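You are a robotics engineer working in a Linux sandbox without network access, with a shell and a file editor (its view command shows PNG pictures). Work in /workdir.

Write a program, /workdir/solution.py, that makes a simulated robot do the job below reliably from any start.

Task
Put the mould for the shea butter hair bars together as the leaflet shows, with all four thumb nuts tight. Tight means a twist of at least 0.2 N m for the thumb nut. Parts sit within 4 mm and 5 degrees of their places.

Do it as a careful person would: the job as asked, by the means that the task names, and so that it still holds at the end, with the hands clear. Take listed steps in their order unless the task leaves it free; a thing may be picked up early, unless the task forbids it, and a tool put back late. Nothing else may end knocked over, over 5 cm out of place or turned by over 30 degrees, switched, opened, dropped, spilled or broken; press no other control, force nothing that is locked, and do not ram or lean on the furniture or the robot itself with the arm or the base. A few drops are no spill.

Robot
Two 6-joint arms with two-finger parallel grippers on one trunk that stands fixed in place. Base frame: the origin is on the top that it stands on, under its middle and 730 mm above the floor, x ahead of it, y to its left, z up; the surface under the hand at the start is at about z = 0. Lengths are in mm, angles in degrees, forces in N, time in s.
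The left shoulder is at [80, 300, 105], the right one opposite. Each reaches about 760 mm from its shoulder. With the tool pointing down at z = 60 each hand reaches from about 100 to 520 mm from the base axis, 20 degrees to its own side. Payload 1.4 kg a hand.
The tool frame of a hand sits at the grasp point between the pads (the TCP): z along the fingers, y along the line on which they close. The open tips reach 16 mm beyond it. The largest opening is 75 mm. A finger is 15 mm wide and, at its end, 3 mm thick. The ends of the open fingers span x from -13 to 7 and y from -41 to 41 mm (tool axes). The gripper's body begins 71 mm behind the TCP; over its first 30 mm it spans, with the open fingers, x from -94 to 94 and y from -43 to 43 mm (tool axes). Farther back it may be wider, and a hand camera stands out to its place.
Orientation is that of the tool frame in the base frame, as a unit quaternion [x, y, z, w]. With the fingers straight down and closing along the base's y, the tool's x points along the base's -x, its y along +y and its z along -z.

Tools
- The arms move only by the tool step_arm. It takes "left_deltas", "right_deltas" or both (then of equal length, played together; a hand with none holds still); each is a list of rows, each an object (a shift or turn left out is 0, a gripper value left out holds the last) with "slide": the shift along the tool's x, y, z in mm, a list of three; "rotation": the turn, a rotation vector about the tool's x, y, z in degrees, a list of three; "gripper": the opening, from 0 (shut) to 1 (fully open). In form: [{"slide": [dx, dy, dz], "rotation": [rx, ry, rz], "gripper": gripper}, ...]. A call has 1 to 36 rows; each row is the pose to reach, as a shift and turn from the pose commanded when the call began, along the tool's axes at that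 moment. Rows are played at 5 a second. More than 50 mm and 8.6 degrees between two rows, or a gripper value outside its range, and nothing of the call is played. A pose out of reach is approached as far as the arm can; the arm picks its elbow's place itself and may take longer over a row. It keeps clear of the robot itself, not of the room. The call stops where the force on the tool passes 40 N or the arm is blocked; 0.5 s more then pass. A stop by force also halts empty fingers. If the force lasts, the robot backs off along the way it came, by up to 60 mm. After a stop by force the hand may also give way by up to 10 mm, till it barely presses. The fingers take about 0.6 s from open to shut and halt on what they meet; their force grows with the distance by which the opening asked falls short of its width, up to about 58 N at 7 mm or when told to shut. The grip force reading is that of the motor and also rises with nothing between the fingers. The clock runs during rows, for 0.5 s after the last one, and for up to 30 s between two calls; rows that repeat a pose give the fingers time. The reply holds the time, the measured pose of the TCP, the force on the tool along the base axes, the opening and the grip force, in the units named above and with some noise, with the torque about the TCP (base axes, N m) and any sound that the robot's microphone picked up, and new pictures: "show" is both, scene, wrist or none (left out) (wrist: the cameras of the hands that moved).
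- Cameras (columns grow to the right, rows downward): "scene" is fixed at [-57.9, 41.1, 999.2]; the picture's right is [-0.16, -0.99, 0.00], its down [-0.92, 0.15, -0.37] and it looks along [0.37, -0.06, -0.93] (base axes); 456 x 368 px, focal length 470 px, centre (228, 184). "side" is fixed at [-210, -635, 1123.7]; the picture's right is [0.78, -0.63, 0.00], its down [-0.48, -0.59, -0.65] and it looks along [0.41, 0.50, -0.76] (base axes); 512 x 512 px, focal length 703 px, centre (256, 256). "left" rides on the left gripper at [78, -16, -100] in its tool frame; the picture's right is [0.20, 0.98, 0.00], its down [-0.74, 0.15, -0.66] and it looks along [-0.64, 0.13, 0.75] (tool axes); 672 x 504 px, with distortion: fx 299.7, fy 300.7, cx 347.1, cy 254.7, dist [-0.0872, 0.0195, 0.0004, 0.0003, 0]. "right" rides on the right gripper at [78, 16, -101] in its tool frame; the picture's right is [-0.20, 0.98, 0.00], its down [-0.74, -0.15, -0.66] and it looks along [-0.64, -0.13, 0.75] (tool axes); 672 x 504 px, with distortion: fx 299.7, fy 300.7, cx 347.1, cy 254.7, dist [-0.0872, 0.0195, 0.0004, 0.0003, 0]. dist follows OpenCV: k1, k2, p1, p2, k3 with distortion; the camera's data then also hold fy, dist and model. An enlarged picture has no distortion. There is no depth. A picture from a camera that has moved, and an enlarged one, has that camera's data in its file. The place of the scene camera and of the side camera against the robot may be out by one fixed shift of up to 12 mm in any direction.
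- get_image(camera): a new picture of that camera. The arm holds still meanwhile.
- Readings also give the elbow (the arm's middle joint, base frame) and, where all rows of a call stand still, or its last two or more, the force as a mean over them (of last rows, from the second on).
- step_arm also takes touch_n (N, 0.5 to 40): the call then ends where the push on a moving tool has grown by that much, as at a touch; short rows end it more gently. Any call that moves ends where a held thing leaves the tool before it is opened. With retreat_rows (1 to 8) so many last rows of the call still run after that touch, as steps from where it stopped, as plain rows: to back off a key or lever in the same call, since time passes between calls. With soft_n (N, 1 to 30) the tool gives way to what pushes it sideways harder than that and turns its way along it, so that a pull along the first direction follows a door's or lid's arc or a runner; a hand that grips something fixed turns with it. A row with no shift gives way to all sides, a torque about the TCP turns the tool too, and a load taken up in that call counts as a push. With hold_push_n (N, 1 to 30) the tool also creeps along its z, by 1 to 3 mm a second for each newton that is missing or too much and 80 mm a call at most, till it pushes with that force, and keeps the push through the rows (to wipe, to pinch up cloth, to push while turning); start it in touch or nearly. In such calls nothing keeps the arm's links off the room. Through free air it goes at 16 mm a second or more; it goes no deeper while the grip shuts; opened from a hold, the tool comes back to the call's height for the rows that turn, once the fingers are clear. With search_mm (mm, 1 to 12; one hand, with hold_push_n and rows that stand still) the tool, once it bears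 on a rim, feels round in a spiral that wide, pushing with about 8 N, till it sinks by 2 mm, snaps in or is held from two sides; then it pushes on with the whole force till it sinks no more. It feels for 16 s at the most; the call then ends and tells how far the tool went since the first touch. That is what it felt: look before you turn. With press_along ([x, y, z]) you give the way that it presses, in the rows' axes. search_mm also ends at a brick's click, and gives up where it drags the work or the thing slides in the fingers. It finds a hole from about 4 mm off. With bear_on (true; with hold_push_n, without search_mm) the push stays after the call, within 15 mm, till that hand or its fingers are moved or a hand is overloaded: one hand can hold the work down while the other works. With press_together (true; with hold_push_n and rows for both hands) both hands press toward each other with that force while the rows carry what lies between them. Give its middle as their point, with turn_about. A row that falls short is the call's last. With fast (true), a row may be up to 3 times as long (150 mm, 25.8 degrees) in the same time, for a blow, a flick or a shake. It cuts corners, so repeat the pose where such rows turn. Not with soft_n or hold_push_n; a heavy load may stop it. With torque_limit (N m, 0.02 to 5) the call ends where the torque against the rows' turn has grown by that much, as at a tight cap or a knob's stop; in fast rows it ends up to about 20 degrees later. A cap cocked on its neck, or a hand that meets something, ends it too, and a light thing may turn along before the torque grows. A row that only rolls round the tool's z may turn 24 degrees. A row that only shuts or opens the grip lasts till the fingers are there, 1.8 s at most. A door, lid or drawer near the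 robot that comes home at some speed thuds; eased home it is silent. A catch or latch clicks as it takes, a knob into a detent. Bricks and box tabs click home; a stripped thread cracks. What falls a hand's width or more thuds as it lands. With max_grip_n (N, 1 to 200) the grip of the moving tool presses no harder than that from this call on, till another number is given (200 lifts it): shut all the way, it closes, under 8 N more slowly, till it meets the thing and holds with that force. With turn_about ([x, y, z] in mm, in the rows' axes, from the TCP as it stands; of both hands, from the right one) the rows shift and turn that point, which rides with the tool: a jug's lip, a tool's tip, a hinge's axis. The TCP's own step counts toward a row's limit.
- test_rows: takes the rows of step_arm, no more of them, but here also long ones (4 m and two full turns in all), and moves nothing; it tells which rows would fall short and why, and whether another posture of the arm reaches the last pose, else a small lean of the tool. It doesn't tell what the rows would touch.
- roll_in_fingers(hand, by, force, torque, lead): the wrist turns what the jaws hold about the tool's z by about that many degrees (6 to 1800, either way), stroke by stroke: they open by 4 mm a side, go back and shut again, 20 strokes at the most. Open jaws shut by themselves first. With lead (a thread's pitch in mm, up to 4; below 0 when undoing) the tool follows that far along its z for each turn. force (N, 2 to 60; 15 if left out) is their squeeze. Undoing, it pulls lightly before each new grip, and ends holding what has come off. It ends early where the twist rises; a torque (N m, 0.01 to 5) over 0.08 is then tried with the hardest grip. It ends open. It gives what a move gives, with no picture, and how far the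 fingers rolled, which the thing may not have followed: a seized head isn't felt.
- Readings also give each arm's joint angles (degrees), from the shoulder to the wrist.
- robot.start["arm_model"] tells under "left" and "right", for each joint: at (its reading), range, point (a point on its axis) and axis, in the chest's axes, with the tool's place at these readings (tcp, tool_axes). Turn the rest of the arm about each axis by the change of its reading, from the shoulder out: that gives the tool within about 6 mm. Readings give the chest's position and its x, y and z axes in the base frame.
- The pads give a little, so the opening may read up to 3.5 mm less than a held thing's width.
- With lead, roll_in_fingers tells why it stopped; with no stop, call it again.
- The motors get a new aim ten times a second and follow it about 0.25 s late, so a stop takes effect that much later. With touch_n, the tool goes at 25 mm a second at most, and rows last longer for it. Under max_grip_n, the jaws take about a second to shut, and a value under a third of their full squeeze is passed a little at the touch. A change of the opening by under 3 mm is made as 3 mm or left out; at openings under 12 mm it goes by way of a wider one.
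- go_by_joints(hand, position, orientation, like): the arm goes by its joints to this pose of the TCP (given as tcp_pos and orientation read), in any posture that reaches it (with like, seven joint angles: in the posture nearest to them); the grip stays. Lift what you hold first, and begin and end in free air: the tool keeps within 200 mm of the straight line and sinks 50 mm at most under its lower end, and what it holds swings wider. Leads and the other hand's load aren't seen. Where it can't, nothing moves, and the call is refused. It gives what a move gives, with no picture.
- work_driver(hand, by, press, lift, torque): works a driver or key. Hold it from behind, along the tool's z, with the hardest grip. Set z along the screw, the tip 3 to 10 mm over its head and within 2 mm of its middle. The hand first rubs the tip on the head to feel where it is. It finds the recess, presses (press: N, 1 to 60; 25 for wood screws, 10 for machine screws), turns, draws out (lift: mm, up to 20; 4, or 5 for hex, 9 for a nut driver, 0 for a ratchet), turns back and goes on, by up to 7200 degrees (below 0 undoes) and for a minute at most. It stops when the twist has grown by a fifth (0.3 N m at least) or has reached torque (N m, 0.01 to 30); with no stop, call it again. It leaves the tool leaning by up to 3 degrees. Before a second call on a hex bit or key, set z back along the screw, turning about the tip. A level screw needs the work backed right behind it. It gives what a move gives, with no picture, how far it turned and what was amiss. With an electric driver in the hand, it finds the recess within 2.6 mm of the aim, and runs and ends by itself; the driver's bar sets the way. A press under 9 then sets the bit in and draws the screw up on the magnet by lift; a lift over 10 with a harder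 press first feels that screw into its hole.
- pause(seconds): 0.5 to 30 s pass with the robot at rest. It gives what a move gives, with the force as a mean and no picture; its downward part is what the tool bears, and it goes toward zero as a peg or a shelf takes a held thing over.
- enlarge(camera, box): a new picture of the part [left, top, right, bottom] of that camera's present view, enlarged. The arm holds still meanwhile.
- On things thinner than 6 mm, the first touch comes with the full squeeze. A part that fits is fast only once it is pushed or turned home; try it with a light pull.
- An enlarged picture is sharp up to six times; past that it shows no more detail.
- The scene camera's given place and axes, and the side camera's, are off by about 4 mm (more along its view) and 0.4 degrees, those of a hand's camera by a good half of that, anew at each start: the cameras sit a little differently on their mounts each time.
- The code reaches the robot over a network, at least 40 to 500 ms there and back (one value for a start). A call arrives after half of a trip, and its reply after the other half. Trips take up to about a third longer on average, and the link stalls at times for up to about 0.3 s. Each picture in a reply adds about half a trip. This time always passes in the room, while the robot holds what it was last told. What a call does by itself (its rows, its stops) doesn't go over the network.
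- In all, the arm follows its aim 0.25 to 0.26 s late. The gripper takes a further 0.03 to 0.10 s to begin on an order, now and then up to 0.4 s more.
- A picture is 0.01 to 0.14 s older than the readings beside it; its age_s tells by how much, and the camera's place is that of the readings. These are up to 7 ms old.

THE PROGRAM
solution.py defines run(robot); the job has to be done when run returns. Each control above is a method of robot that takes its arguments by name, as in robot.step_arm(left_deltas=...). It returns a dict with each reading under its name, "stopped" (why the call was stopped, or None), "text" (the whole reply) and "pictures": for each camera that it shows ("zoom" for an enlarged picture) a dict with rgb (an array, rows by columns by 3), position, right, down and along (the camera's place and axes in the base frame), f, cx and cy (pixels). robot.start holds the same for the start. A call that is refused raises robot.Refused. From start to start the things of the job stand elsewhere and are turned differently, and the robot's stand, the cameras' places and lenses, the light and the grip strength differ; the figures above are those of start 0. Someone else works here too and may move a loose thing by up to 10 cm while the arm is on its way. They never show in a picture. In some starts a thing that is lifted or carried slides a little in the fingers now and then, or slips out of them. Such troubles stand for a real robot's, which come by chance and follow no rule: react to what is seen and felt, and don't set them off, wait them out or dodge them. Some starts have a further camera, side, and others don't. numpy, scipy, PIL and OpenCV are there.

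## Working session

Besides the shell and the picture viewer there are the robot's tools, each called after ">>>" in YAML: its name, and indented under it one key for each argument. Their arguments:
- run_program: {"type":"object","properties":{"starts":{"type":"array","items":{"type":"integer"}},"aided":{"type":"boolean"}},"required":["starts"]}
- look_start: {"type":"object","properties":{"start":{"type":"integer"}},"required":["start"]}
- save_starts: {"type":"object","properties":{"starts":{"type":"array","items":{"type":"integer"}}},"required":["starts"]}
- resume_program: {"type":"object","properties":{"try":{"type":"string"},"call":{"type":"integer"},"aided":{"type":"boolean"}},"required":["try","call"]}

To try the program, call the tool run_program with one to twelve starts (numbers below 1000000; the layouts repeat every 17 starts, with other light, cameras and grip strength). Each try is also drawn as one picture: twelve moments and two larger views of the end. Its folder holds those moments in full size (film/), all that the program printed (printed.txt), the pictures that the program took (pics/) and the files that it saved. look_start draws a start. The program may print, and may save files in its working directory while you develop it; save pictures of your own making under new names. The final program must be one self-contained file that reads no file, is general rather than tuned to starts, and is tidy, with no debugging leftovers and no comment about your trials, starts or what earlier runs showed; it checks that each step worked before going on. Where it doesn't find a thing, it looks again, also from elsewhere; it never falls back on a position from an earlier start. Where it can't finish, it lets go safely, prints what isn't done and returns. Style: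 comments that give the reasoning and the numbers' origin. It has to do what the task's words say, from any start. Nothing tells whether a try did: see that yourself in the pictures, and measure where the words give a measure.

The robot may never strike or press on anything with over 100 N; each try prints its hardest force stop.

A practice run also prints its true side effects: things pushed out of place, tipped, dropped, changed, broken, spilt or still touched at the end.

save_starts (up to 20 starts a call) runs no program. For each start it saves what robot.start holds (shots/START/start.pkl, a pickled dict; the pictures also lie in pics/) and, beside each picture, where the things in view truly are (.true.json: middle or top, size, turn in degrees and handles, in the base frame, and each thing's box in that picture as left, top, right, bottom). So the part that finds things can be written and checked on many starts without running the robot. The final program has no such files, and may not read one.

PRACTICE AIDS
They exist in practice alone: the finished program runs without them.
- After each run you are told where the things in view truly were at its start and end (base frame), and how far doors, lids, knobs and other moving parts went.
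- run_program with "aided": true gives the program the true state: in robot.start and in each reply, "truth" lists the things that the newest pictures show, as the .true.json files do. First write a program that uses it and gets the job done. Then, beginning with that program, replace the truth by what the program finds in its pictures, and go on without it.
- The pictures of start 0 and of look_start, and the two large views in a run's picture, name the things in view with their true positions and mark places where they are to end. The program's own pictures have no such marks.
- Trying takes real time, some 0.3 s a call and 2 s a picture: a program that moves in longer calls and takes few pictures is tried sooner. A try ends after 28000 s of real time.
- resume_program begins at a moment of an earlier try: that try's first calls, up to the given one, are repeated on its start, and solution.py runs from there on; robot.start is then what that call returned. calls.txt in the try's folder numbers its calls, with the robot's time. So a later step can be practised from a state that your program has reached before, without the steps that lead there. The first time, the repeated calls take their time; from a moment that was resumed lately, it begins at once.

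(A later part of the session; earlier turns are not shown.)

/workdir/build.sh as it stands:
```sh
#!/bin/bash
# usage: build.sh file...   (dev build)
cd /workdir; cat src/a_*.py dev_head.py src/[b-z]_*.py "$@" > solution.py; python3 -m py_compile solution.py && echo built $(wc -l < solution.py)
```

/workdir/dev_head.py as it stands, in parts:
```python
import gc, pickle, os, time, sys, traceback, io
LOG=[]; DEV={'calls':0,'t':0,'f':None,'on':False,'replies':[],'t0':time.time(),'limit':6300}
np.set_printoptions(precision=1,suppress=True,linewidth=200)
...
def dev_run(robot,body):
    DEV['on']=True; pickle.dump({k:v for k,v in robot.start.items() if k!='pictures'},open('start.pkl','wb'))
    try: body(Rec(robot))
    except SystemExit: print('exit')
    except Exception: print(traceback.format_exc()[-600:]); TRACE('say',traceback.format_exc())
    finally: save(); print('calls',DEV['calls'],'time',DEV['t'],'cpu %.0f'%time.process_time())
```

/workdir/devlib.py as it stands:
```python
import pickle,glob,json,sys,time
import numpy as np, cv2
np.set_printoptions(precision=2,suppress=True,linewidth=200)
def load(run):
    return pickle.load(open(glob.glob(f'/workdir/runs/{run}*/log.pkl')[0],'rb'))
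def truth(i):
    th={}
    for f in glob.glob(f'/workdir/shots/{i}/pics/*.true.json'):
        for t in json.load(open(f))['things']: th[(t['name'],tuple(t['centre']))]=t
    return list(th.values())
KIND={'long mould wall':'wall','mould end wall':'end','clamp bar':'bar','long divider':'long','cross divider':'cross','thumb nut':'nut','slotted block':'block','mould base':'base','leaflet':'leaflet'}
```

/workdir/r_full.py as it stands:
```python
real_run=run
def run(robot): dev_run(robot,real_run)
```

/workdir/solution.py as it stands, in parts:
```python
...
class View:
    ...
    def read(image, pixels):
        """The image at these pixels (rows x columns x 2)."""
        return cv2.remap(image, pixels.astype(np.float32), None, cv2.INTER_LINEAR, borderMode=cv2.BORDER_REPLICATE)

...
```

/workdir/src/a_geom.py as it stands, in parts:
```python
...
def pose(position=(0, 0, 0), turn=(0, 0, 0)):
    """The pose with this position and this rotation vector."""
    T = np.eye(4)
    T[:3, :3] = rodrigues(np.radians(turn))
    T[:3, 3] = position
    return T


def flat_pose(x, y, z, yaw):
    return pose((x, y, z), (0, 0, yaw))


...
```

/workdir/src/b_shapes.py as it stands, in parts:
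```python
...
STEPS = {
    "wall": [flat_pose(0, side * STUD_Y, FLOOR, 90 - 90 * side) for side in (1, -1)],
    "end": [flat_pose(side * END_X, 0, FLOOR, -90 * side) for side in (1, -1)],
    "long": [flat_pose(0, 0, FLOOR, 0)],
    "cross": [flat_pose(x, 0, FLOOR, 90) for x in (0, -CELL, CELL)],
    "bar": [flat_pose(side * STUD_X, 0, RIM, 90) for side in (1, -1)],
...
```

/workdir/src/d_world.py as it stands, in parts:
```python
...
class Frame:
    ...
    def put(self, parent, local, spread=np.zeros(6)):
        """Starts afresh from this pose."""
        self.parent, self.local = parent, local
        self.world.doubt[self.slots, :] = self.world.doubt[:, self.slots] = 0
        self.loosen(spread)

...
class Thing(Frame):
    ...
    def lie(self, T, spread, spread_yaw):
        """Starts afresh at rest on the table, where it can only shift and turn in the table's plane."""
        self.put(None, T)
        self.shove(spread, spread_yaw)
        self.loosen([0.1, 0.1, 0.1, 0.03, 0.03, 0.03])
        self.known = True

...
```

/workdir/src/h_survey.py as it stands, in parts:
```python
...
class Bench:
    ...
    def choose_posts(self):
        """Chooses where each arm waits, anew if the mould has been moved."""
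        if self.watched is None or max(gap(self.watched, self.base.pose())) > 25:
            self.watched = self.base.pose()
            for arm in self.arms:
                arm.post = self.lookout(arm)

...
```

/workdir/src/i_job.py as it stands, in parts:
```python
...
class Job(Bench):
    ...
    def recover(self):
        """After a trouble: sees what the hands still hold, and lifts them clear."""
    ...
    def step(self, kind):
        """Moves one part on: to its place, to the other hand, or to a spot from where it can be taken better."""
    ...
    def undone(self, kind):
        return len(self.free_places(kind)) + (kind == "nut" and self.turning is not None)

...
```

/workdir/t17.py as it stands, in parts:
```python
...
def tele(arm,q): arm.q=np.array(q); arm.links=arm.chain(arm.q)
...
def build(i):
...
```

```bash
cd /workdir && cat t19.py && cat t25.py && cat r_inj.py && cat tl.py | head -60 && ls shots | tr '\n' ' ' && for d in shots/*; do ls $d/pics | grep -c side; done | sort | uniq -c
```

```text
import sys
src=open('t17.py').read().replace("out.append('!!!%s: %s'%(kind,e));","out.append('!!!%s: %s'%(kind,e)); DBGWAY(e);")
def DBGWAY(e):
    import traceback
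    tb=e.__traceback__
    print([f.name for f in traceback.extract_tb(tb)])
    while tb.tb_next: tb=tb.tb_next
    v=tb.tb_frame.f_locals
    if 'ends' in v:
        R=v['self']; print('ends',v['ends'],'clear',np.array(R.clearance(v['ends'],v['opening'])),'wanted',v['wanted'],R.arm.tool_at(v['ends'])[:,:3,3], 'other',[a.tool.pose()[:3,3] for a in R.arm.world.arms if a is not R.arm])
        for vias in v['ways'][:5]:
            path=np.array([v['ends'][0],*vias,v['ends'][1]]); s=np.vstack([np.linspace(a,b,2+int(np.abs(b-a).max()/2)) for a,b in zip(path,path[1:])]); c=np.array(R.clearance(s,v['opening'])); print(c.min(1),c.argmin(1),len(s))
exec(src)
import sys
src=open('t17.py').read().split("for i in map(int,sys.argv[2:]):")[0]
exec(src)
def straight(self,T,step=0,opening=None,free=True):
    start=self.tool.pose(); q=self.posture(np.array([blend(start,T,s) for s in np.linspace(0,1,6)]))
    if np.isnan(q).any(): raise Trouble('straight out of reach')
    if self.leeway(q).min()<0: print('   straight leeway',self.leeway(q).min())
    tele(self,q[-1])
Arm.straight=straight
def grip(self,opening,force=200,relax=False): self.opening=opening if opening else WIDTH[0]
Arm.grip=grip; WIDTH=[0]
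Bench.look=lambda s,a:None; Bench.sight=lambda *a,**k:None
def reach(s,arm,part,grasp): arm.straight(part.pose()@grasp); WIDTH[0]=part.shape.size[1]; s.note=min(Room(arm,[part,s.other(arm)]).clearance(arm.q,40)[0],999)
Job.reach_across=reach
Arm.nudge=lambda s,by:tele(s,s.q+by)
for i in map(int,sys.argv[2:]):
    j=build(i); j.choose_posts()
    for kind in STEPS:
        for roll in ((180,) if kind=='nut' else (90,) if kind=='bar' else (90,270)):
            t0=time.time(); saved=j.world.save(); LOG.clear()
            for a in j.arms: tele(a,a.post); a.held=None; a.opening=14
            part=[p for p in j.parts if p.kind==kind][rng.integers(len(STEPS[kind]))]; T=part.pose()
            for p,P in zip([p for p in j.parts if p.kind==kind and p is not part],np.array(STEPS[kind])[rng.permutation(len(STEPS[kind]))]): p.put(j.base,P,np.ones(6))
            for tr in range(40):
                P=flat_pose(*(T[:2,3]+rng.normal(size=2)*(12+tr)),0,yaw_of(T)+rng.normal()*10)@at_rest(kind,roll)
                P=shifted(P,j.level_under(apply(P,part.shape.middle))*UP)
                if Room(j.arms[0],[part,j.block]).distances(apply(P,hull_points(part.shape))).min()>1: break
            part.lie(P,1,1); WIDTH[0]=grasps_for(part).width; msg=''
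            try:
                j.lost={part:P}; a,q,side=j.vantage(part.middle()*(1,1,0),P[:3,1],[]); j.travel(a,q,75); a,q,side2=j.vantage(part.middle()*(1,1,0),P[:3,1],[side]); j.withdraw(j.other(a),j.other(a).post); j.travel(a,q,75); j.lost={}
                msg+='views %.2f %.2f %.2f '%(side[2],side2[2],side@side2)
                j.step(kind); giver=[a for a in j.arms if a.held][0]; msg+='fetched(%s) '%giver.name[0]
                j.step(kind); taker=j.other(giver); assert taker.held is part and giver.held is None; msg+='handed errand %s '%(j.errand is not None)
                j.withdraw(giver,giver.post); msg+='withdrawn '
                if j.errand is None:
                    j.step(kind); msg+='aside' if not giver.held else 'BACK errand %s'%(j.errand is not None)
                else:
                    opts=turned(kind,j.errand)
                    if kind=='nut': opts=j.arc(taker,part,shifted(j.errand,(STUD_TOP-j.errand[2,3])*UP),inverse(part.local))[0][4:5]
                    j.bring(taker,j.base.pose()@opts,ENTRY[kind]-j.errand[2,3]+HOVER); msg+='brought'
            except (Trouble,Hopeless) as e:
                msg+='!!! '+str(e)+' at %s block-rel %s'%(part.middle(),(inverse(j.block.pose())@part.pose())[:3,3])
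                if 'no room for' in str(e): sp,on=j.spots(part,np.zeros((2,len(GRASPS[kind].poses)))); q=taker.posture(sp@inverse(part.local)); q=q[taker.leeway(q)>2]; print(len(sp),np.array(Room(taker,loaded=False).clearance(q,32)) if len(q) else '',taker.leeway(taker.posture(shifted(taker.tool_at(q),20*UP)))); msg+=' local %s %s'%(inverse(part.local)[:3,3],inverse(part.local)[:3,2].round(2).tolist())
                if 'no hand' in str(e):
                    gs=grasps_for(part)
                    for a in j.arms:
                        q=a.posture(part.pose()@gs.poses); ok=a.leeway(q)>2
                        if ok.any(): msg+=' %s %s'%(a.name,np.array(Room(a,[part],planning=True).clearance(q[ok],gs.width+6)).max(1))
            costs=[l[1].split(' at ')[0].split(' grasp [')[0] for l in LOG if l[0]=='say' and l[1].startswith(('fetch','meeting cost'))]
            print(i,kind,roll,'z%.0f'%part.pose()[2,3],msg,costs,'%.0fs'%(time.time()-t0),flush=True)
            j.world.restore(saved); j.shunned={}; j.put_down=[]
            for a in j.arms: a.held=None
        for p,P in zip([p for p in j.parts if p.kind==kind],STEPS[kind]): p.put(j.base,P,np.ones(6))
def topple(j,arm,away):
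    part=arm.held; j.rise(arm)
    if away:
        spots,onward=j.spots(part,np.zeros((2,len(GRASPS[part.kind].poses))))
        costs=Room(arm,loaded=False).costs(arm.opening,spots@inverse(part.local),20)+onward.clip(0,20)
        j.bring(arm,[spots[np.argmin(costs)]],20)
    T=part.pose(); room=Room(arm); best=None
    for ang in ((100,-100,85,-85,70,-70,55,-55) if part.kind=='nut' else (65,-65,50,-50,35,-35)):
        for dz in (0,25,50):
            for yaw in ((0,90) if part.kind=='nut' else (0,)):
                P=shifted(T,dz*UP)@pose(part.shape.middle)@pose(turn=(ang*(yaw==0),ang*(yaw!=0),0))@pose(-part.shape.middle); q=arm.posture(P@inverse(part.local))
                if best is None and arm.leeway(q)>3 and min(room.clearance(q,40)[0],room.clearance(q,40)[1],room.clearance(q,40)[2]-40)>15: best=q
    if best is not None: arm.go([best])
    TRACE('say','INJECT drop',part.kind,part.middle(),best is not None)
    arm.grip(70); arm.grip(0)
class Test(Job):
    def insert(s,arm,place):
        if s.dropping:
            s.dropping=False; topple(s,arm,s.away); raise Trouble('injected')
        TRACE('say','RECOVERED, in hand',arm.held.kind,'errand',place is not None)
        if arm.held.kind=='wall': Job.insert(s,arm,place)
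        else: s.done=True; Job.lay_aside(s,arm)
        s.done=True
    def set_down(s,arm,spot):
        if s.dropping:
            s.dropping=False; topple(s,arm,s.away); raise Trouble('injected')
        Job.set_down(s,arm,spot); s.done=True
def run(robot):
    def body(robot):
        j=Test(robot); j.park(); j.survey()
        k=int(abs(robot.start['left_tcp_pos'][0]*10+robot.start['right_tcp_pos'][1]*10))
        seq=[['wall','cross','nut'],['end','bar','nut'],['long','wall','cross'],['nut','end','long']][k%4]
        allparts=j.parts; res=[]
        for n,kind in enumerate(seq):
            if DEV['t']>520: break
            j.parts=allparts; j.choose_posts()
            part=j.plan([p for p in j.parts if p.kind==kind and p.parent is not j.base])[0]
            j.parts=[p for p in allparts if p.kind!=kind or p is part or p.parent is j.base]
            j.dropping=True; j.away=(k//4+n)%3>0; j.done=False; troubled=False; tr=[]
            for step in range(8):
                if DEV['t']>700: break
                TRACE('checkpoint',j,kind)
                try:
                    if troubled: j.recover()
                    troubled=False
                    j.step(kind)
                except Trouble as e: TRACE('say','TROUBLE',e); troubled=True; tr.append(str(e))
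                except Hopeless as e: TRACE('say','HOPELESS',e); tr.append('HOPELESS '+str(e)); break
                if j.done: break
            print(kind,'away' if j.away else 'here','done' if j.done else 'NOT DONE',step+1,'t%.0f'%DEV['t'],tr[1:])
            j.recover()
            for a in j.arms:
                if a.held: a.grip(75); p=a.held; a.held=None; j.lose(p)
            for p in j.lost: allparts=[x for x in allparts if x is not p]
            j.lost={}; j.empty=[]
    dev_run(robot,body)
import sys,os,glob,re,time
d=sys.argv[1]; st={}
for l in open(d+'/log.txt'):
    m=re.match(r'\s*(\d+)\s+([\d.]+) ',l)
    if m: st[int(m[1])]=float(m[2])
prev=None
for f in sorted(glob.glob(d+'/ck*.pkl'))[:int(sys.argv[2]) if len(sys.argv)>2 else 99]+sorted(glob.glob(d+'/ck*.pkl'))[-3:]:
    c=int(f[-8:-4]); t=os.path.getmtime(f); n=len([p for p in glob.glob(d+'/o*.jpg') if int(os.path.basename(p)[1:5])<=c])
    if prev: print(c,time.strftime('%H:%M:%S',time.gmtime(t)),'sim %.0f real %.0f calls %d pics %d  ratio %.1f'%(st[c]-prev[1],t-prev[2],c-prev[0],n-prev[3],(t-prev[2])/max(1,st[c]-prev[1])))
    prev=c,st[c],t,n
0 1 10 11 12 13 14 15 16 2 3 4 5 6 7 8 9      17 3
```

```bash
cd /workdir && ./build.sh r_full.py && cat t17.py && python3 - <<'E'
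import pickle,glob,sys
sys.argv=['x']
exec(open('solution.py').read())
for d in sorted(glob.glob('runs/020_*'))+sorted(glob.glob('runs/019_*'))+sorted(glob.glob('runs/018_*'))+sorted(glob.glob('runs/017_*'))+sorted(glob.glob('runs/016_*')):
    try: L,R,K=pickle.load(open(d+'/log.pkl','rb'))
    except Exception as e: print(d,e); continue
    seq=[k['camera'] for n,k,r in R if n=='enlarge' and k['camera'] in('scene','side')]
    print(d,int(d.split('start')[1])%17,seq[::4],R[-1][2].get('time_s'),len(R))
E
```

```text
built 2628
# offline planning check: moves are teleports. usage: t17.py seed layouts...
from devlib import *
import resource
exec(open('solution.py').read())
L=pickle.load(open('layouts.pkl','rb'))
class Fake:
    class Refused(Exception): pass
    def __init__(s,i): s.start=pickle.load(open(f'shots/{i}/start.pkl','rb'))
def tele(arm,q): arm.q=np.array(q); arm.links=arm.chain(arm.q)
def go(self,postures,step=0,opening=None,free=True):
    for q in postures: assert self.leeway(q)>-15,('leeway',self.leeway(q))
    tele(self,postures[-1]); self.opening=self.opening if opening is None else opening
Arm.go=go; Arm.allowed=lambda *a:True; Arm.regain=lambda s:None
seed=int(sys.argv[1]); rng=np.random.default_rng(seed)
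def build(i):
    j=Job(Fake(i)); lay=L[i]
    for a in j.arms: tele(a,a.aside(140,400)); a.opening=14
    for l,T in zip(j.leaflets,[T for T in lay['leaflets'] if T[0,3]>300]): l.lie(T,1,1)
    j.base.lie(lay['base'],1,1); j.block.lie(lay['block'],1,1)
    for p in j.riders(j.block): p.known=True
    for k,T in lay['parts']: [p for p in j.parts if p.kind==k and not p.known][0].lie(T,1,1)
    if seed:
        for t in [j.block]+[p for p in j.parts if p.parent is None]:
            old=t.local
            for _ in range(30):
                t.local=shifted(old,np.r_[rng.uniform(-70,70,2),0])@flat_pose(0,0,0,rng.normal()*20)
                m=t.middle()[:2]; r=min(np.linalg.norm(m-a.kinematics.base) for a in j.arms)
                if (t is j.block or 100<r<560) and Room(j.arms[0],t.family()).distances(apply(t.local,hull_points(t.shape))).min()>20: break
            else: t.local=old
    st=j.robot.start; v=View(st['pictures']['scene'],j.cameras['scene']); v.rgb[:]=100; v.smooth[:]=100; j.overview=v
    return j
for i in map(int,sys.argv[2:]):
    j=build(i); t0=time.time(); out=[]; j.choose_posts()
    for kind in STEPS:
        n=0
        while j.free_places(kind) and n<12:
            n+=1; LOG.clear()
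            try:
                part,arm,g,place,spot=j.plan([p for p in j.parts if p.kind==kind and p.parent is not j.base]); G=GRASPS[kind].poses[g]; cost=[x for x in LOG if x[0]=='say'][-1][1].split()[4]
                j.withdraw(j.other(arm),j.other(arm).post); T=part.pose()@G; op=Room(arm,[part]).opening_for(part.shape.size[1],T)
                j.travel(arm,Room(arm).column(shifted(T,GRASPS[kind].rises[g]*UP),op)[-1],op); tele(arm,arm.posture(shifted(T,16*UP))); arm.opening=part.shape.size[1]
                part.put(arm.tool,inverse(G),np.ones(6)); arm.held=part
                lean=-round(math.degrees(math.asin(G[2,0]))); arc=''
                if spot is None:
                    opts=turned(kind,place)
                    if kind=='nut':
                        opts=j.arc(arm,part,shifted(place,(STUD_TOP-place[2,3])*UP),inverse(part.local))[0][:1]; opts[:,2,3]=place[2,3]
                    P=opts[j.bring(arm,j.base.pose()@opts,ENTRY[kind]-place[2,3]+HOVER)]
                    part.put(j.base,P,np.ones(6)); arm.held=None
                    if kind=='nut': arc='(%d)'%(2*len(j.arc(arm,part,part.local,NUT_GRASP)[0]))
                    tele(arm,arm.posture(part.pose()@G)); arm.opening=Room(arm,[part]).opening_for(part.shape.size[1],arm.tool.pose())
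                else: j.bring(arm,[spot],20); part.lie(spot,1,1)
                arm.held=None
                out.append('%s%s%s:%s%s%s'%(kind[0],arm.name[0].upper(),'>' if spot is not None else '',cost,'/%d'%lean if lean else '',arc))
            except Trouble as e:
                out.append('!!!%s: %s'%(kind,e)); 
                for a in j.arms: a.held=None
                for p,P in zip([p for p in j.parts if p.kind==kind and p.parent is not j.base],j.free_places(kind)): p.put(j.base,P,np.ones(6))
    print(i,'%.0fs %dMB'%(time.time()-t0,resource.getrusage(0).ru_maxrss/1024),' '.join(out),flush=True)
runs/020_start200 13 ['scene'] 1566.9 784
runs/020_start201 14 ['scene'] 1600.8 841
runs/020_start202 15 ['scene'] 1845.4 781
runs/020_start203 16 ['scene'] 1646.0 844
runs/020_start204 0 ['scene'] 1827.3 836
runs/020_start205 1 ['scene'] 1585.1 798
runs/020_start206 2 ['scene'] 1602.5 802
runs/020_start207 3 ['scene'] 1989.8 888
runs/020_start208 4 ['scene'] 1590.6 798
runs/020_start209 5 ['scene'] 2197.8 942
runs/019_start0 0 ['scene'] 523.5 193
runs/019_start1 1 ['scene'] 326.9 115
runs/019_start11 11 ['scene'] None 133
runs/019_start13 13 ['scene'] 378.6 127
runs/019_start14 14 ['scene'] 306.2 117
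runs/019_start2 2 ['scene'] 489.4 172
runs/019_start3 3 ['scene'] 469.3 195
runs/019_start4 4 ['scene', 'side', 'scene', 'side', 'scene', 'scene', 'side', 'scene', 'side'] 689.4 233
runs/019_start5 5 ['scene', 'scene', 'side'] 595.9 212
runs/019_start6 6 ['scene'] 524.8 192
runs/019_start7 7 ['scene'] 513.2 186
runs/019_start9 9 ['scene'] 424.6 149
runs/018_start0 0 ['scene'] None 72
runs/018_start1 1 ['scene'] None 89
runs/018_start11 11 ['scene'] None 102
runs/018_start2 2 ['scene'] None 102
runs/018_start3 3 ['scene'] None 104
runs/018_start4 4 ['scene', 'side'] None 110
runs/018_start5 5 ['scene'] None 96
runs/018_start6 6 ['scene'] None 67
runs/018_start7 7 ['scene'] None 101
runs/018_start9 9 ['scene'] None 70
runs/017_start0 0 ['scene'] None 53
runs/017_start1 1 ['scene'] None 52
runs/017_start11 11 ['scene'] None 53
runs/017_start13 13 ['scene'] None 50
runs/017_start2 2 ['scene'] None 57
runs/017_start4 4 ['scene', 'side'] None 75
runs/017_start5 5 ['scene'] None 57
runs/017_start6 6 ['scene'] None 52
runs/017_start7 7 ['scene'] None 109
runs/017_start9 9 ['scene'] None 51
runs/016_start102 0 ['scene'] 1791.5 787
runs/016_start104 2 ['scene', 'scene', 'scene', 'scene', 'scene', 'scene', 'scene', 'scene'] 1845.2 830
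runs/016_start105 3 ['scene'] 1798.3 955
runs/016_start106 4 ['scene'] 1234.2 584
runs/016_start109 7 ['scene'] 1617.1 774
runs/016_start111 9 ['scene', 'scene'] 499.0 234
runs/016_start115 13 ['scene', 'side'] None 191
runs/016_start116 14 ['scene', 'scene', 'scene'] 2038.3 1730
runs/016_start118 16 ['scene', 'scene'] None 67
```

```bash
cd /workdir && for d in runs/016_* runs/020_*; do echo $d $(ls $d/pics | grep -c side) $(ls $d/pics | head -8 | tr '\n' ' '); done; grep -v "  view\|in hand\|test_rows" runs/016_start104/log.txt | head -20
```

```text
runs/016_start102 2 000_left.json 000_left.png 000_right.json 000_right.png 000_scene.json 000_scene.png 000_side.json 000_side.png
runs/016_start104 2 000_left.json 000_left.png 000_right.json 000_right.png 000_scene.json 000_scene.png 000_side.json 000_side.png
runs/016_start105 2 000_left.json 000_left.png 000_right.json 000_right.png 000_scene.json 000_scene.png 000_side.json 000_side.png
runs/016_start106 2 000_left.json 000_left.png 000_right.json 000_right.png 000_scene.json 000_scene.png 000_side.json 000_side.png
runs/016_start109 2 000_left.json 000_left.png 000_right.json 000_right.png 000_scene.json 000_scene.png 000_side.json 000_side.png
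runs/016_start111 2 000_left.json 000_left.png 000_right.json 000_right.png 000_scene.json 000_scene.png 000_side.json 000_side.png
runs/016_start115 2 000_left.json 000_left.png 000_right.json 000_right.png 000_scene.json 000_scene.png 000_side.json 000_side.png
runs/016_start116 2 000_left.json 000_left.png 000_right.json 000_right.png 000_scene.json 000_scene.png 000_side.json 000_side.png
runs/016_start118 2 000_left.json 000_left.png 000_right.json 000_right.png 000_scene.json 000_scene.png 000_side.json 000_side.png
runs/020_start200 2 000_left.json 000_left.png 000_right.json 000_right.png 000_scene.json 000_scene.png 000_side.json 000_side.png
runs/020_start201 2 000_left.json 000_left.png 000_right.json 000_right.png 000_scene.json 000_scene.png 000_side.json 000_side.png
runs/020_start202 2 000_left.json 000_left.png 000_right.json 000_right.png 000_scene.json 000_scene.png 000_side.json 000_side.png
runs/020_start203 2 000_left.json 000_left.png 000_right.json 000_right.png 000_scene.json 000_scene.png 000_side.json 000_side.png
runs/020_start204 2 000_left.json 000_left.png 000_right.json 000_right.png 000_scene.json 000_scene.png 000_side.json 000_side.png
runs/020_start205 2 000_left.json 000_left.png 000_right.json 000_right.png 000_scene.json 000_scene.png 000_side.json 000_side.png
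runs/020_start206 2 000_left.json 000_left.png 000_right.json 000_right.png 000_scene.json 000_scene.png 000_side.json 000_side.png
runs/020_start207 2 000_left.json 000_left.png 000_right.json 000_right.png 000_scene.json 000_scene.png 000_side.json 000_side.png
runs/020_start208 2 000_left.json 000_left.png 000_right.json 000_right.png 000_scene.json 000_scene.png 000_side.json 000_side.png
runs/020_start209 2 000_left.json 000_left.png 000_right.json 000_right.png 000_scene.json 000_scene.png 000_side.json 000_side.png
   0    0.0 mount [ 79.  -16.1 -98.6] match 0.99
   0    0.0 mount [  82.2   14.3 -100. ] match 0.99
   4   18.0 CHECKPOINT wall ['174712', '119336'] 14
  10   24.8 plan wall left cost 0.7 spot 0 margin 6 grasp [-2.  0. 41.] [ 0.  0. -1.]
  17   55.5 near [ 1.6 -0.5 -0.4] [ 0.2 -0.1  0. ]
  19   59.6 at grasp [ 0.5 -1.  -0.2] [ 0.1 -0.2 -0.4]
  25   72.7 line up [ 3.9 -0.6 -0. ] [ 0.9 -6.3  0.5] height 27.0 worst 4.90 leeway 15.1
  28   76.6 line up [ 1.4 -1.  -0. ] [-0.1 -0.1 -0.3] height 5.7 worst 2.37 leeway 15.1
  29   80.7 nudge [-0.2, -0.31, -0.34] left [0.19, -0.04, 0.02, -0.04, 0.3, 0.22] trail [[1.5, 0.29, 0.08, -0.05], [1.15, 0.3, 0.0, 0.0], [1.07, -0.0, -0.02, -0.0]]
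  31   80.7 line up [ 0.1  0.3 -0. ] [0.4 0.2 0.1] height 5.1 worst 0.54 leeway 15.0
  34   84.8 dipped -8.1 [ 0.4 -0.7 57.3]
  37   91.4 lowered [-0.2 -0.8  1.5] 2.1
  41   97.4 placed [-0.1 -0.6  0.3] [0.1 0.  0.1] match 0.98
  41   97.4 CHECKPOINT wall ['285244', '231548'] 142
  41   97.4 plan wall left cost 6.6 spot 0 margin 6 grasp [-29.7   0.   42.5] [ 0.5  0.  -0.9]
  47  113.7 near [1.3 1.8 2.4] [-0.7 -0.1 -0.2]
  49  117.6 at grasp [ 0.5 -1.8 -3.1] [-0.7 -0.1  0. ]
  55  132.3 line up [ 2.3  1.4 -0.1] [  0.8 -10.2  -0.4] height 30.8 worst 3.45 leeway 11.2
  58  136.1 line up [ 1.1  0.7 -0. ] [ 0.3 -0.2  0.2] height 7.2 worst 1.71 leeway 11.1
  59  140.4 nudge [-0.18, 0.17, 0.26] left [0.15, 0.01, 0.01, -0.18, 0.25, 0.14] trail [[1.32, 0.15, -0.0, 0.12], [1.26, 0.33, 0.29, -0.04], [1.06, 0.0, 0.02, -0.0]]
```

```bash
cd /workdir && cat > t28.py <<'E'
import sys
src=open('t25.py').read().split("for i in map(int,sys.argv[2:]):\n    j=build(i); j.choose_posts()")[0]
exec(src)
Job.insert=lambda s,arm,place:(arm.held.put(s.base,place,np.ones(6)),setattr(arm,'held',None),print('   insert'))
real_seize=Job.seize
def seize(s,arm,part,grasps,g): WIDTH[0]=grasps.width; real_seize(s,arm,part,grasps,g)
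Job.seize=seize
for i in map(int,sys.argv[2:]):
    j=build(i); j.choose_posts()
    for a in j.arms: tele(a,a.post); a.held=None; a.opening=14
    for p,P in zip([p for p in j.parts if p.kind=='wall'],STEPS['wall']): p.put(j.base,P,np.ones(6))
    ends=[p for p in j.parts if p.kind=='end']
    ends[1].put(j.base,STEPS['end'][0],np.ones(6))
    # the other end wall stands on the block close beside the third cross divider
    ends[0].lie(j.block.pose()@flat_pose(-18+7,0,15.8,-90),1,1)
    for n in range(6):
        if not j.undone('end'): break
        LOG.clear()
        try: j.step('end')
        except Trouble as e: print('   TROUBLE',e); j.recover()
        print(i,n,[l[1][:70] for l in LOG if l[0]=='say' and l[1].startswith(('plan','make','fetch'))],[a.held and a.held.kind for a in j.arms],flush=True)
E
(OMP_NUM_THREADS=1 timeout 500 python3 t28.py 0 0 3 7 11 2>&1 | tail -60) & (OMP_NUM_THREADS=1 timeout 550 python3 t19.py 0 6 7 8 9 10 11 12 2>&1 | tail -30); wait
```

```text
0 0 ['make room: cross 38 mm from the end'] [None, 'cross']
0 1 [] [None, None]
   TROUBLE no hand can take the end wall to its place
0 2 [] [None, None]
   TROUBLE no hand can take the end wall to its place
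0 3 [] [None, None]
   TROUBLE no hand can take the end wall to its place
0 4 [] [None, None]
   TROUBLE no hand can take the end wall to its place
0 5 [] [None, None]
3 0 ['make room: cross 38 mm from the end'] [None, 'cross']
3 1 [] [None, None]
   TROUBLE no hand can take the end wall to its place
3 2 [] [None, None]
   TROUBLE no hand can take the end wall to its place
3 3 [] [None, None]
   TROUBLE no hand can take the end wall to its place
3 4 [] [None, None]
   TROUBLE no hand can take the end wall to its place
3 5 [] [None, None]
7 0 ['make room: cross 38 mm from the end'] [None, 'cross']
7 1 [] [None, None]
   TROUBLE no hand can take the end wall to its place
7 2 [] [None, None]
   TROUBLE no hand can take the end wall to its place
7 3 [] [None, None]
   TROUBLE no hand can take the end wall to its place
7 4 [] [None, None]
   TROUBLE no hand can take the end wall to its place
7 5 [] [None, None]
11 0 ['make room: cross 38 mm from the end'] [None, 'cross']
11 1 [] [None, None]
   TROUBLE no hand can take the end wall to its place
11 2 [] [None, None]
   TROUBLE no hand can take the end wall to its place
11 3 [] [None, None]
   TROUBLE no hand can take the end wall to its place
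11 4 [] [None, None]
   TROUBLE no hand can take the end wall to its place
11 5 [] [None, None]
6 4s 193MB wL:2.4/10 wR:6.5/10 eR:0.7 eR:2.8/20 lR:1.6 cR:2.6/10 cR:5.0/10 cR:6.9/-30 bL:3.5 bL:6.0/-20 nL:2.7(242) nL:3.3(240) nR:7.2(244) nL>:9.5/-20 nR:4.0(240)
7 3s 226MB wL:2.3/10 wL:3.8/20 eR:0.7 eR:1.6/10 lR:1.8 cR:2.5/10 cR:2.5/10 cR:2.8/10 bL:4.8/10 bL:7.6/-30 nR:2.6(246) nL:4.3(240) nR:4.5(242) nL:15.3(88)
8 4s 254MB wL:3.7/20 wL:6.1/30 eR:0.7 eR:1.3 lR:1.6 cR:2.4/10 cR:2.4/10 cR:2.6/10 bR:4.0 bL:4.3/10 nR:3.3(242) nL:3.5(240) nL>:10.4 nR:2.8(248) nR:12.0(102)
9 3s 283MB wL:0.1 wL:2.5/-10 eL:1.8/10 eL>:15.5 eL:0.5 lL:2.7/10 cL:2.8/10 cL:2.9/10 cL:3.1/10 bL:3.6 bL:4.4 nL:2.6(248) nL:3.1(242) nL:3.5(242) nL:3.8(248)
10 4s 291MB wL:1.4/10 wL:2.7/20 eR:0.7 eR:2.2/10 lR:1.6 cR:2.6/10 cR:3.2/10 cR:7.7/-30 bL:4.4 bL:5.8/-30 nL:3.2(244) nL:3.2(240) nR:3.9(244) nL>:9.0 nR:3.4(240)
11 5s 291MB wL:1.6 wL:1.6/10 eR:1.0 eR>:14.7 eL:1.2 lR:2.3/10 cR:2.9/10 cR:3.2/10 cR:4.1/20 bL:3.0 bL:4.2/10 nL:2.8(246) nL:3.0(242) nL:3.6(238) nL>:10.3/-30 nR:4.6(240)
12 4s 291MB wL:0.6 wL:1.1 eL:1.7/10 eR:3.5/20 lR:6.5/30 cL:3.1/10 cL:3.2/10 cL:3.8/10 bL:3.3 bL:4.9/-10 nL:2.8(244) nL:3.2(240) nL:5.8(252) nL>:12.6/-30 nL:2.8(244)
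```

```bash
cd /workdir && sed -e 's|ends\[0\].lie(.*|A=float(os.environ["A"]); R=at_rest("end",A); T=j.block.pose()@flat_pose(0,0,15.8,-90)@R; pts=apply(inverse(j.block.pose())@T,SHAPES["end"].corners); T=j.block.pose()@pose((-16.4-pts[:,0].min(),0,0))@inverse(j.block.pose())@T; ends[0].lie(T,1,1); print(A,grasps_for(ends[0]).upright,pts[:,2].max())|' -e 's/range(6):/range(4):/' t28.py > t29.py && (for A in 25 -25 45; do A=$A OMP_NUM_THREADS=1 timeout 250 python3 t29.py 0 0 7 2>&1 | tail -30; done > a.txt &  for A in -45 70 -70; do A=$A OMP_NUM_THREADS=1 timeout 250 python3 t29.py 0 0 7 2>&1 | tail -30; done > b.txt; wait); cat a.txt b.txt
```

```text
25.0 True 59.96479651057486
0 0 ['make room: cross 37 mm from the end'] [None, 'cross']
0 1 [] [None, None]
   TROUBLE no hand can take the end wall to its place
0 2 [] [None, None]
   TROUBLE no hand can take the end wall to its place
0 3 [] [None, None]
25.0 True 59.96479651057484
7 0 ['make room: cross 37 mm from the end'] [None, 'cross']
7 1 [] [None, None]
   TROUBLE no hand can take the end wall to its place
7 2 [] [None, None]
   TROUBLE no hand can take the end wall to its place
7 3 [] [None, None]
-25.0 True 59.96479651057486
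   insert
0 0 ['plan end right cost 6.8 spot 0 margin 6 grasp [-6.3 -0.  46.5] [-0.5  '] [None, None]
-25.0 True 59.96479651057484
7 0 ['make room: cross 0 mm from the end'] [None, 'cross']
7 1 [] [None, None]
7 2 ['make room: cross 36 mm from the end'] [None, 'cross']
7 3 [] [None, None]
45.0 True 53.276659402887034
0 0 ['make room: cross 36 mm from the end'] [None, 'cross']
0 1 [] [None, None]
   TROUBLE no hand can take the end wall to its place
0 2 [] [None, None]
   TROUBLE no hand can take the end wall to its place
0 3 [] [None, None]
45.0 True 53.27665940288702
7 0 ['make room: cross 36 mm from the end'] [None, 'cross']
7 1 [] [None, None]
   TROUBLE no hand can take the end wall to its place
7 2 [] [None, None]
   TROUBLE no hand can take the end wall to its place
7 3 [] [None, None]
-45.0 True 53.276659402887034
0 0 ['make room: cross 2 mm from the end'] [None, 'cross']
0 1 [] [None, None]
0 2 ['make room: cross 36 mm from the end'] [None, 'cross']
0 3 [] [None, None]
-45.0 True 53.27665940288702
7 0 ['make room: cross 2 mm from the end'] [None, 'cross']
7 1 [] [None, None]
7 2 ['make room: cross 36 mm from the end'] [None, 'cross']
7 3 [] [None, None]
70.0 False 38.708447415942366
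0 0 ['make room: cross 3 mm from the end'] [None, 'cross']
0 1 [] [None, None]
0 2 ['make room: cross 36 mm from the end'] [None, 'cross']
0 3 [] [None, None]
70.0 False 38.70844741594236
7 0 ['make room: cross 3 mm from the end'] [None, 'cross']
7 1 [] [None, None]
7 2 ['make room: cross 36 mm from the end'] [None, 'cross']
7 3 [] [None, None]
-70.0 False 38.70844741594237
0 0 ['make room: cross 4 mm from the end'] [None, 'cross']
0 1 [] [None, None]
0 2 ['make room: cross 36 mm from the end'] [None, 'cross']
0 3 [] [None, None]
-70.0 False 38.70844741594236
7 0 ['make room: cross 4 mm from the end'] [None, 'cross']
7 1 [] [None, None]
7 2 ['make room: cross 36 mm from the end'] [None, 'cross']
7 3 [] [None, None]
```

```bash
cd /workdir && cat > r_noside.py <<'E'
real_run=run
def run(robot):
    robot.start['pictures'].pop('side',None)
    dev_run(robot,real_run)
E
sed -i "s/'limit':6300/'limit':7000/" dev_head.py && cp -r src old/src_021 && ./build.sh r_noside.py
```

```text
built 2630
```

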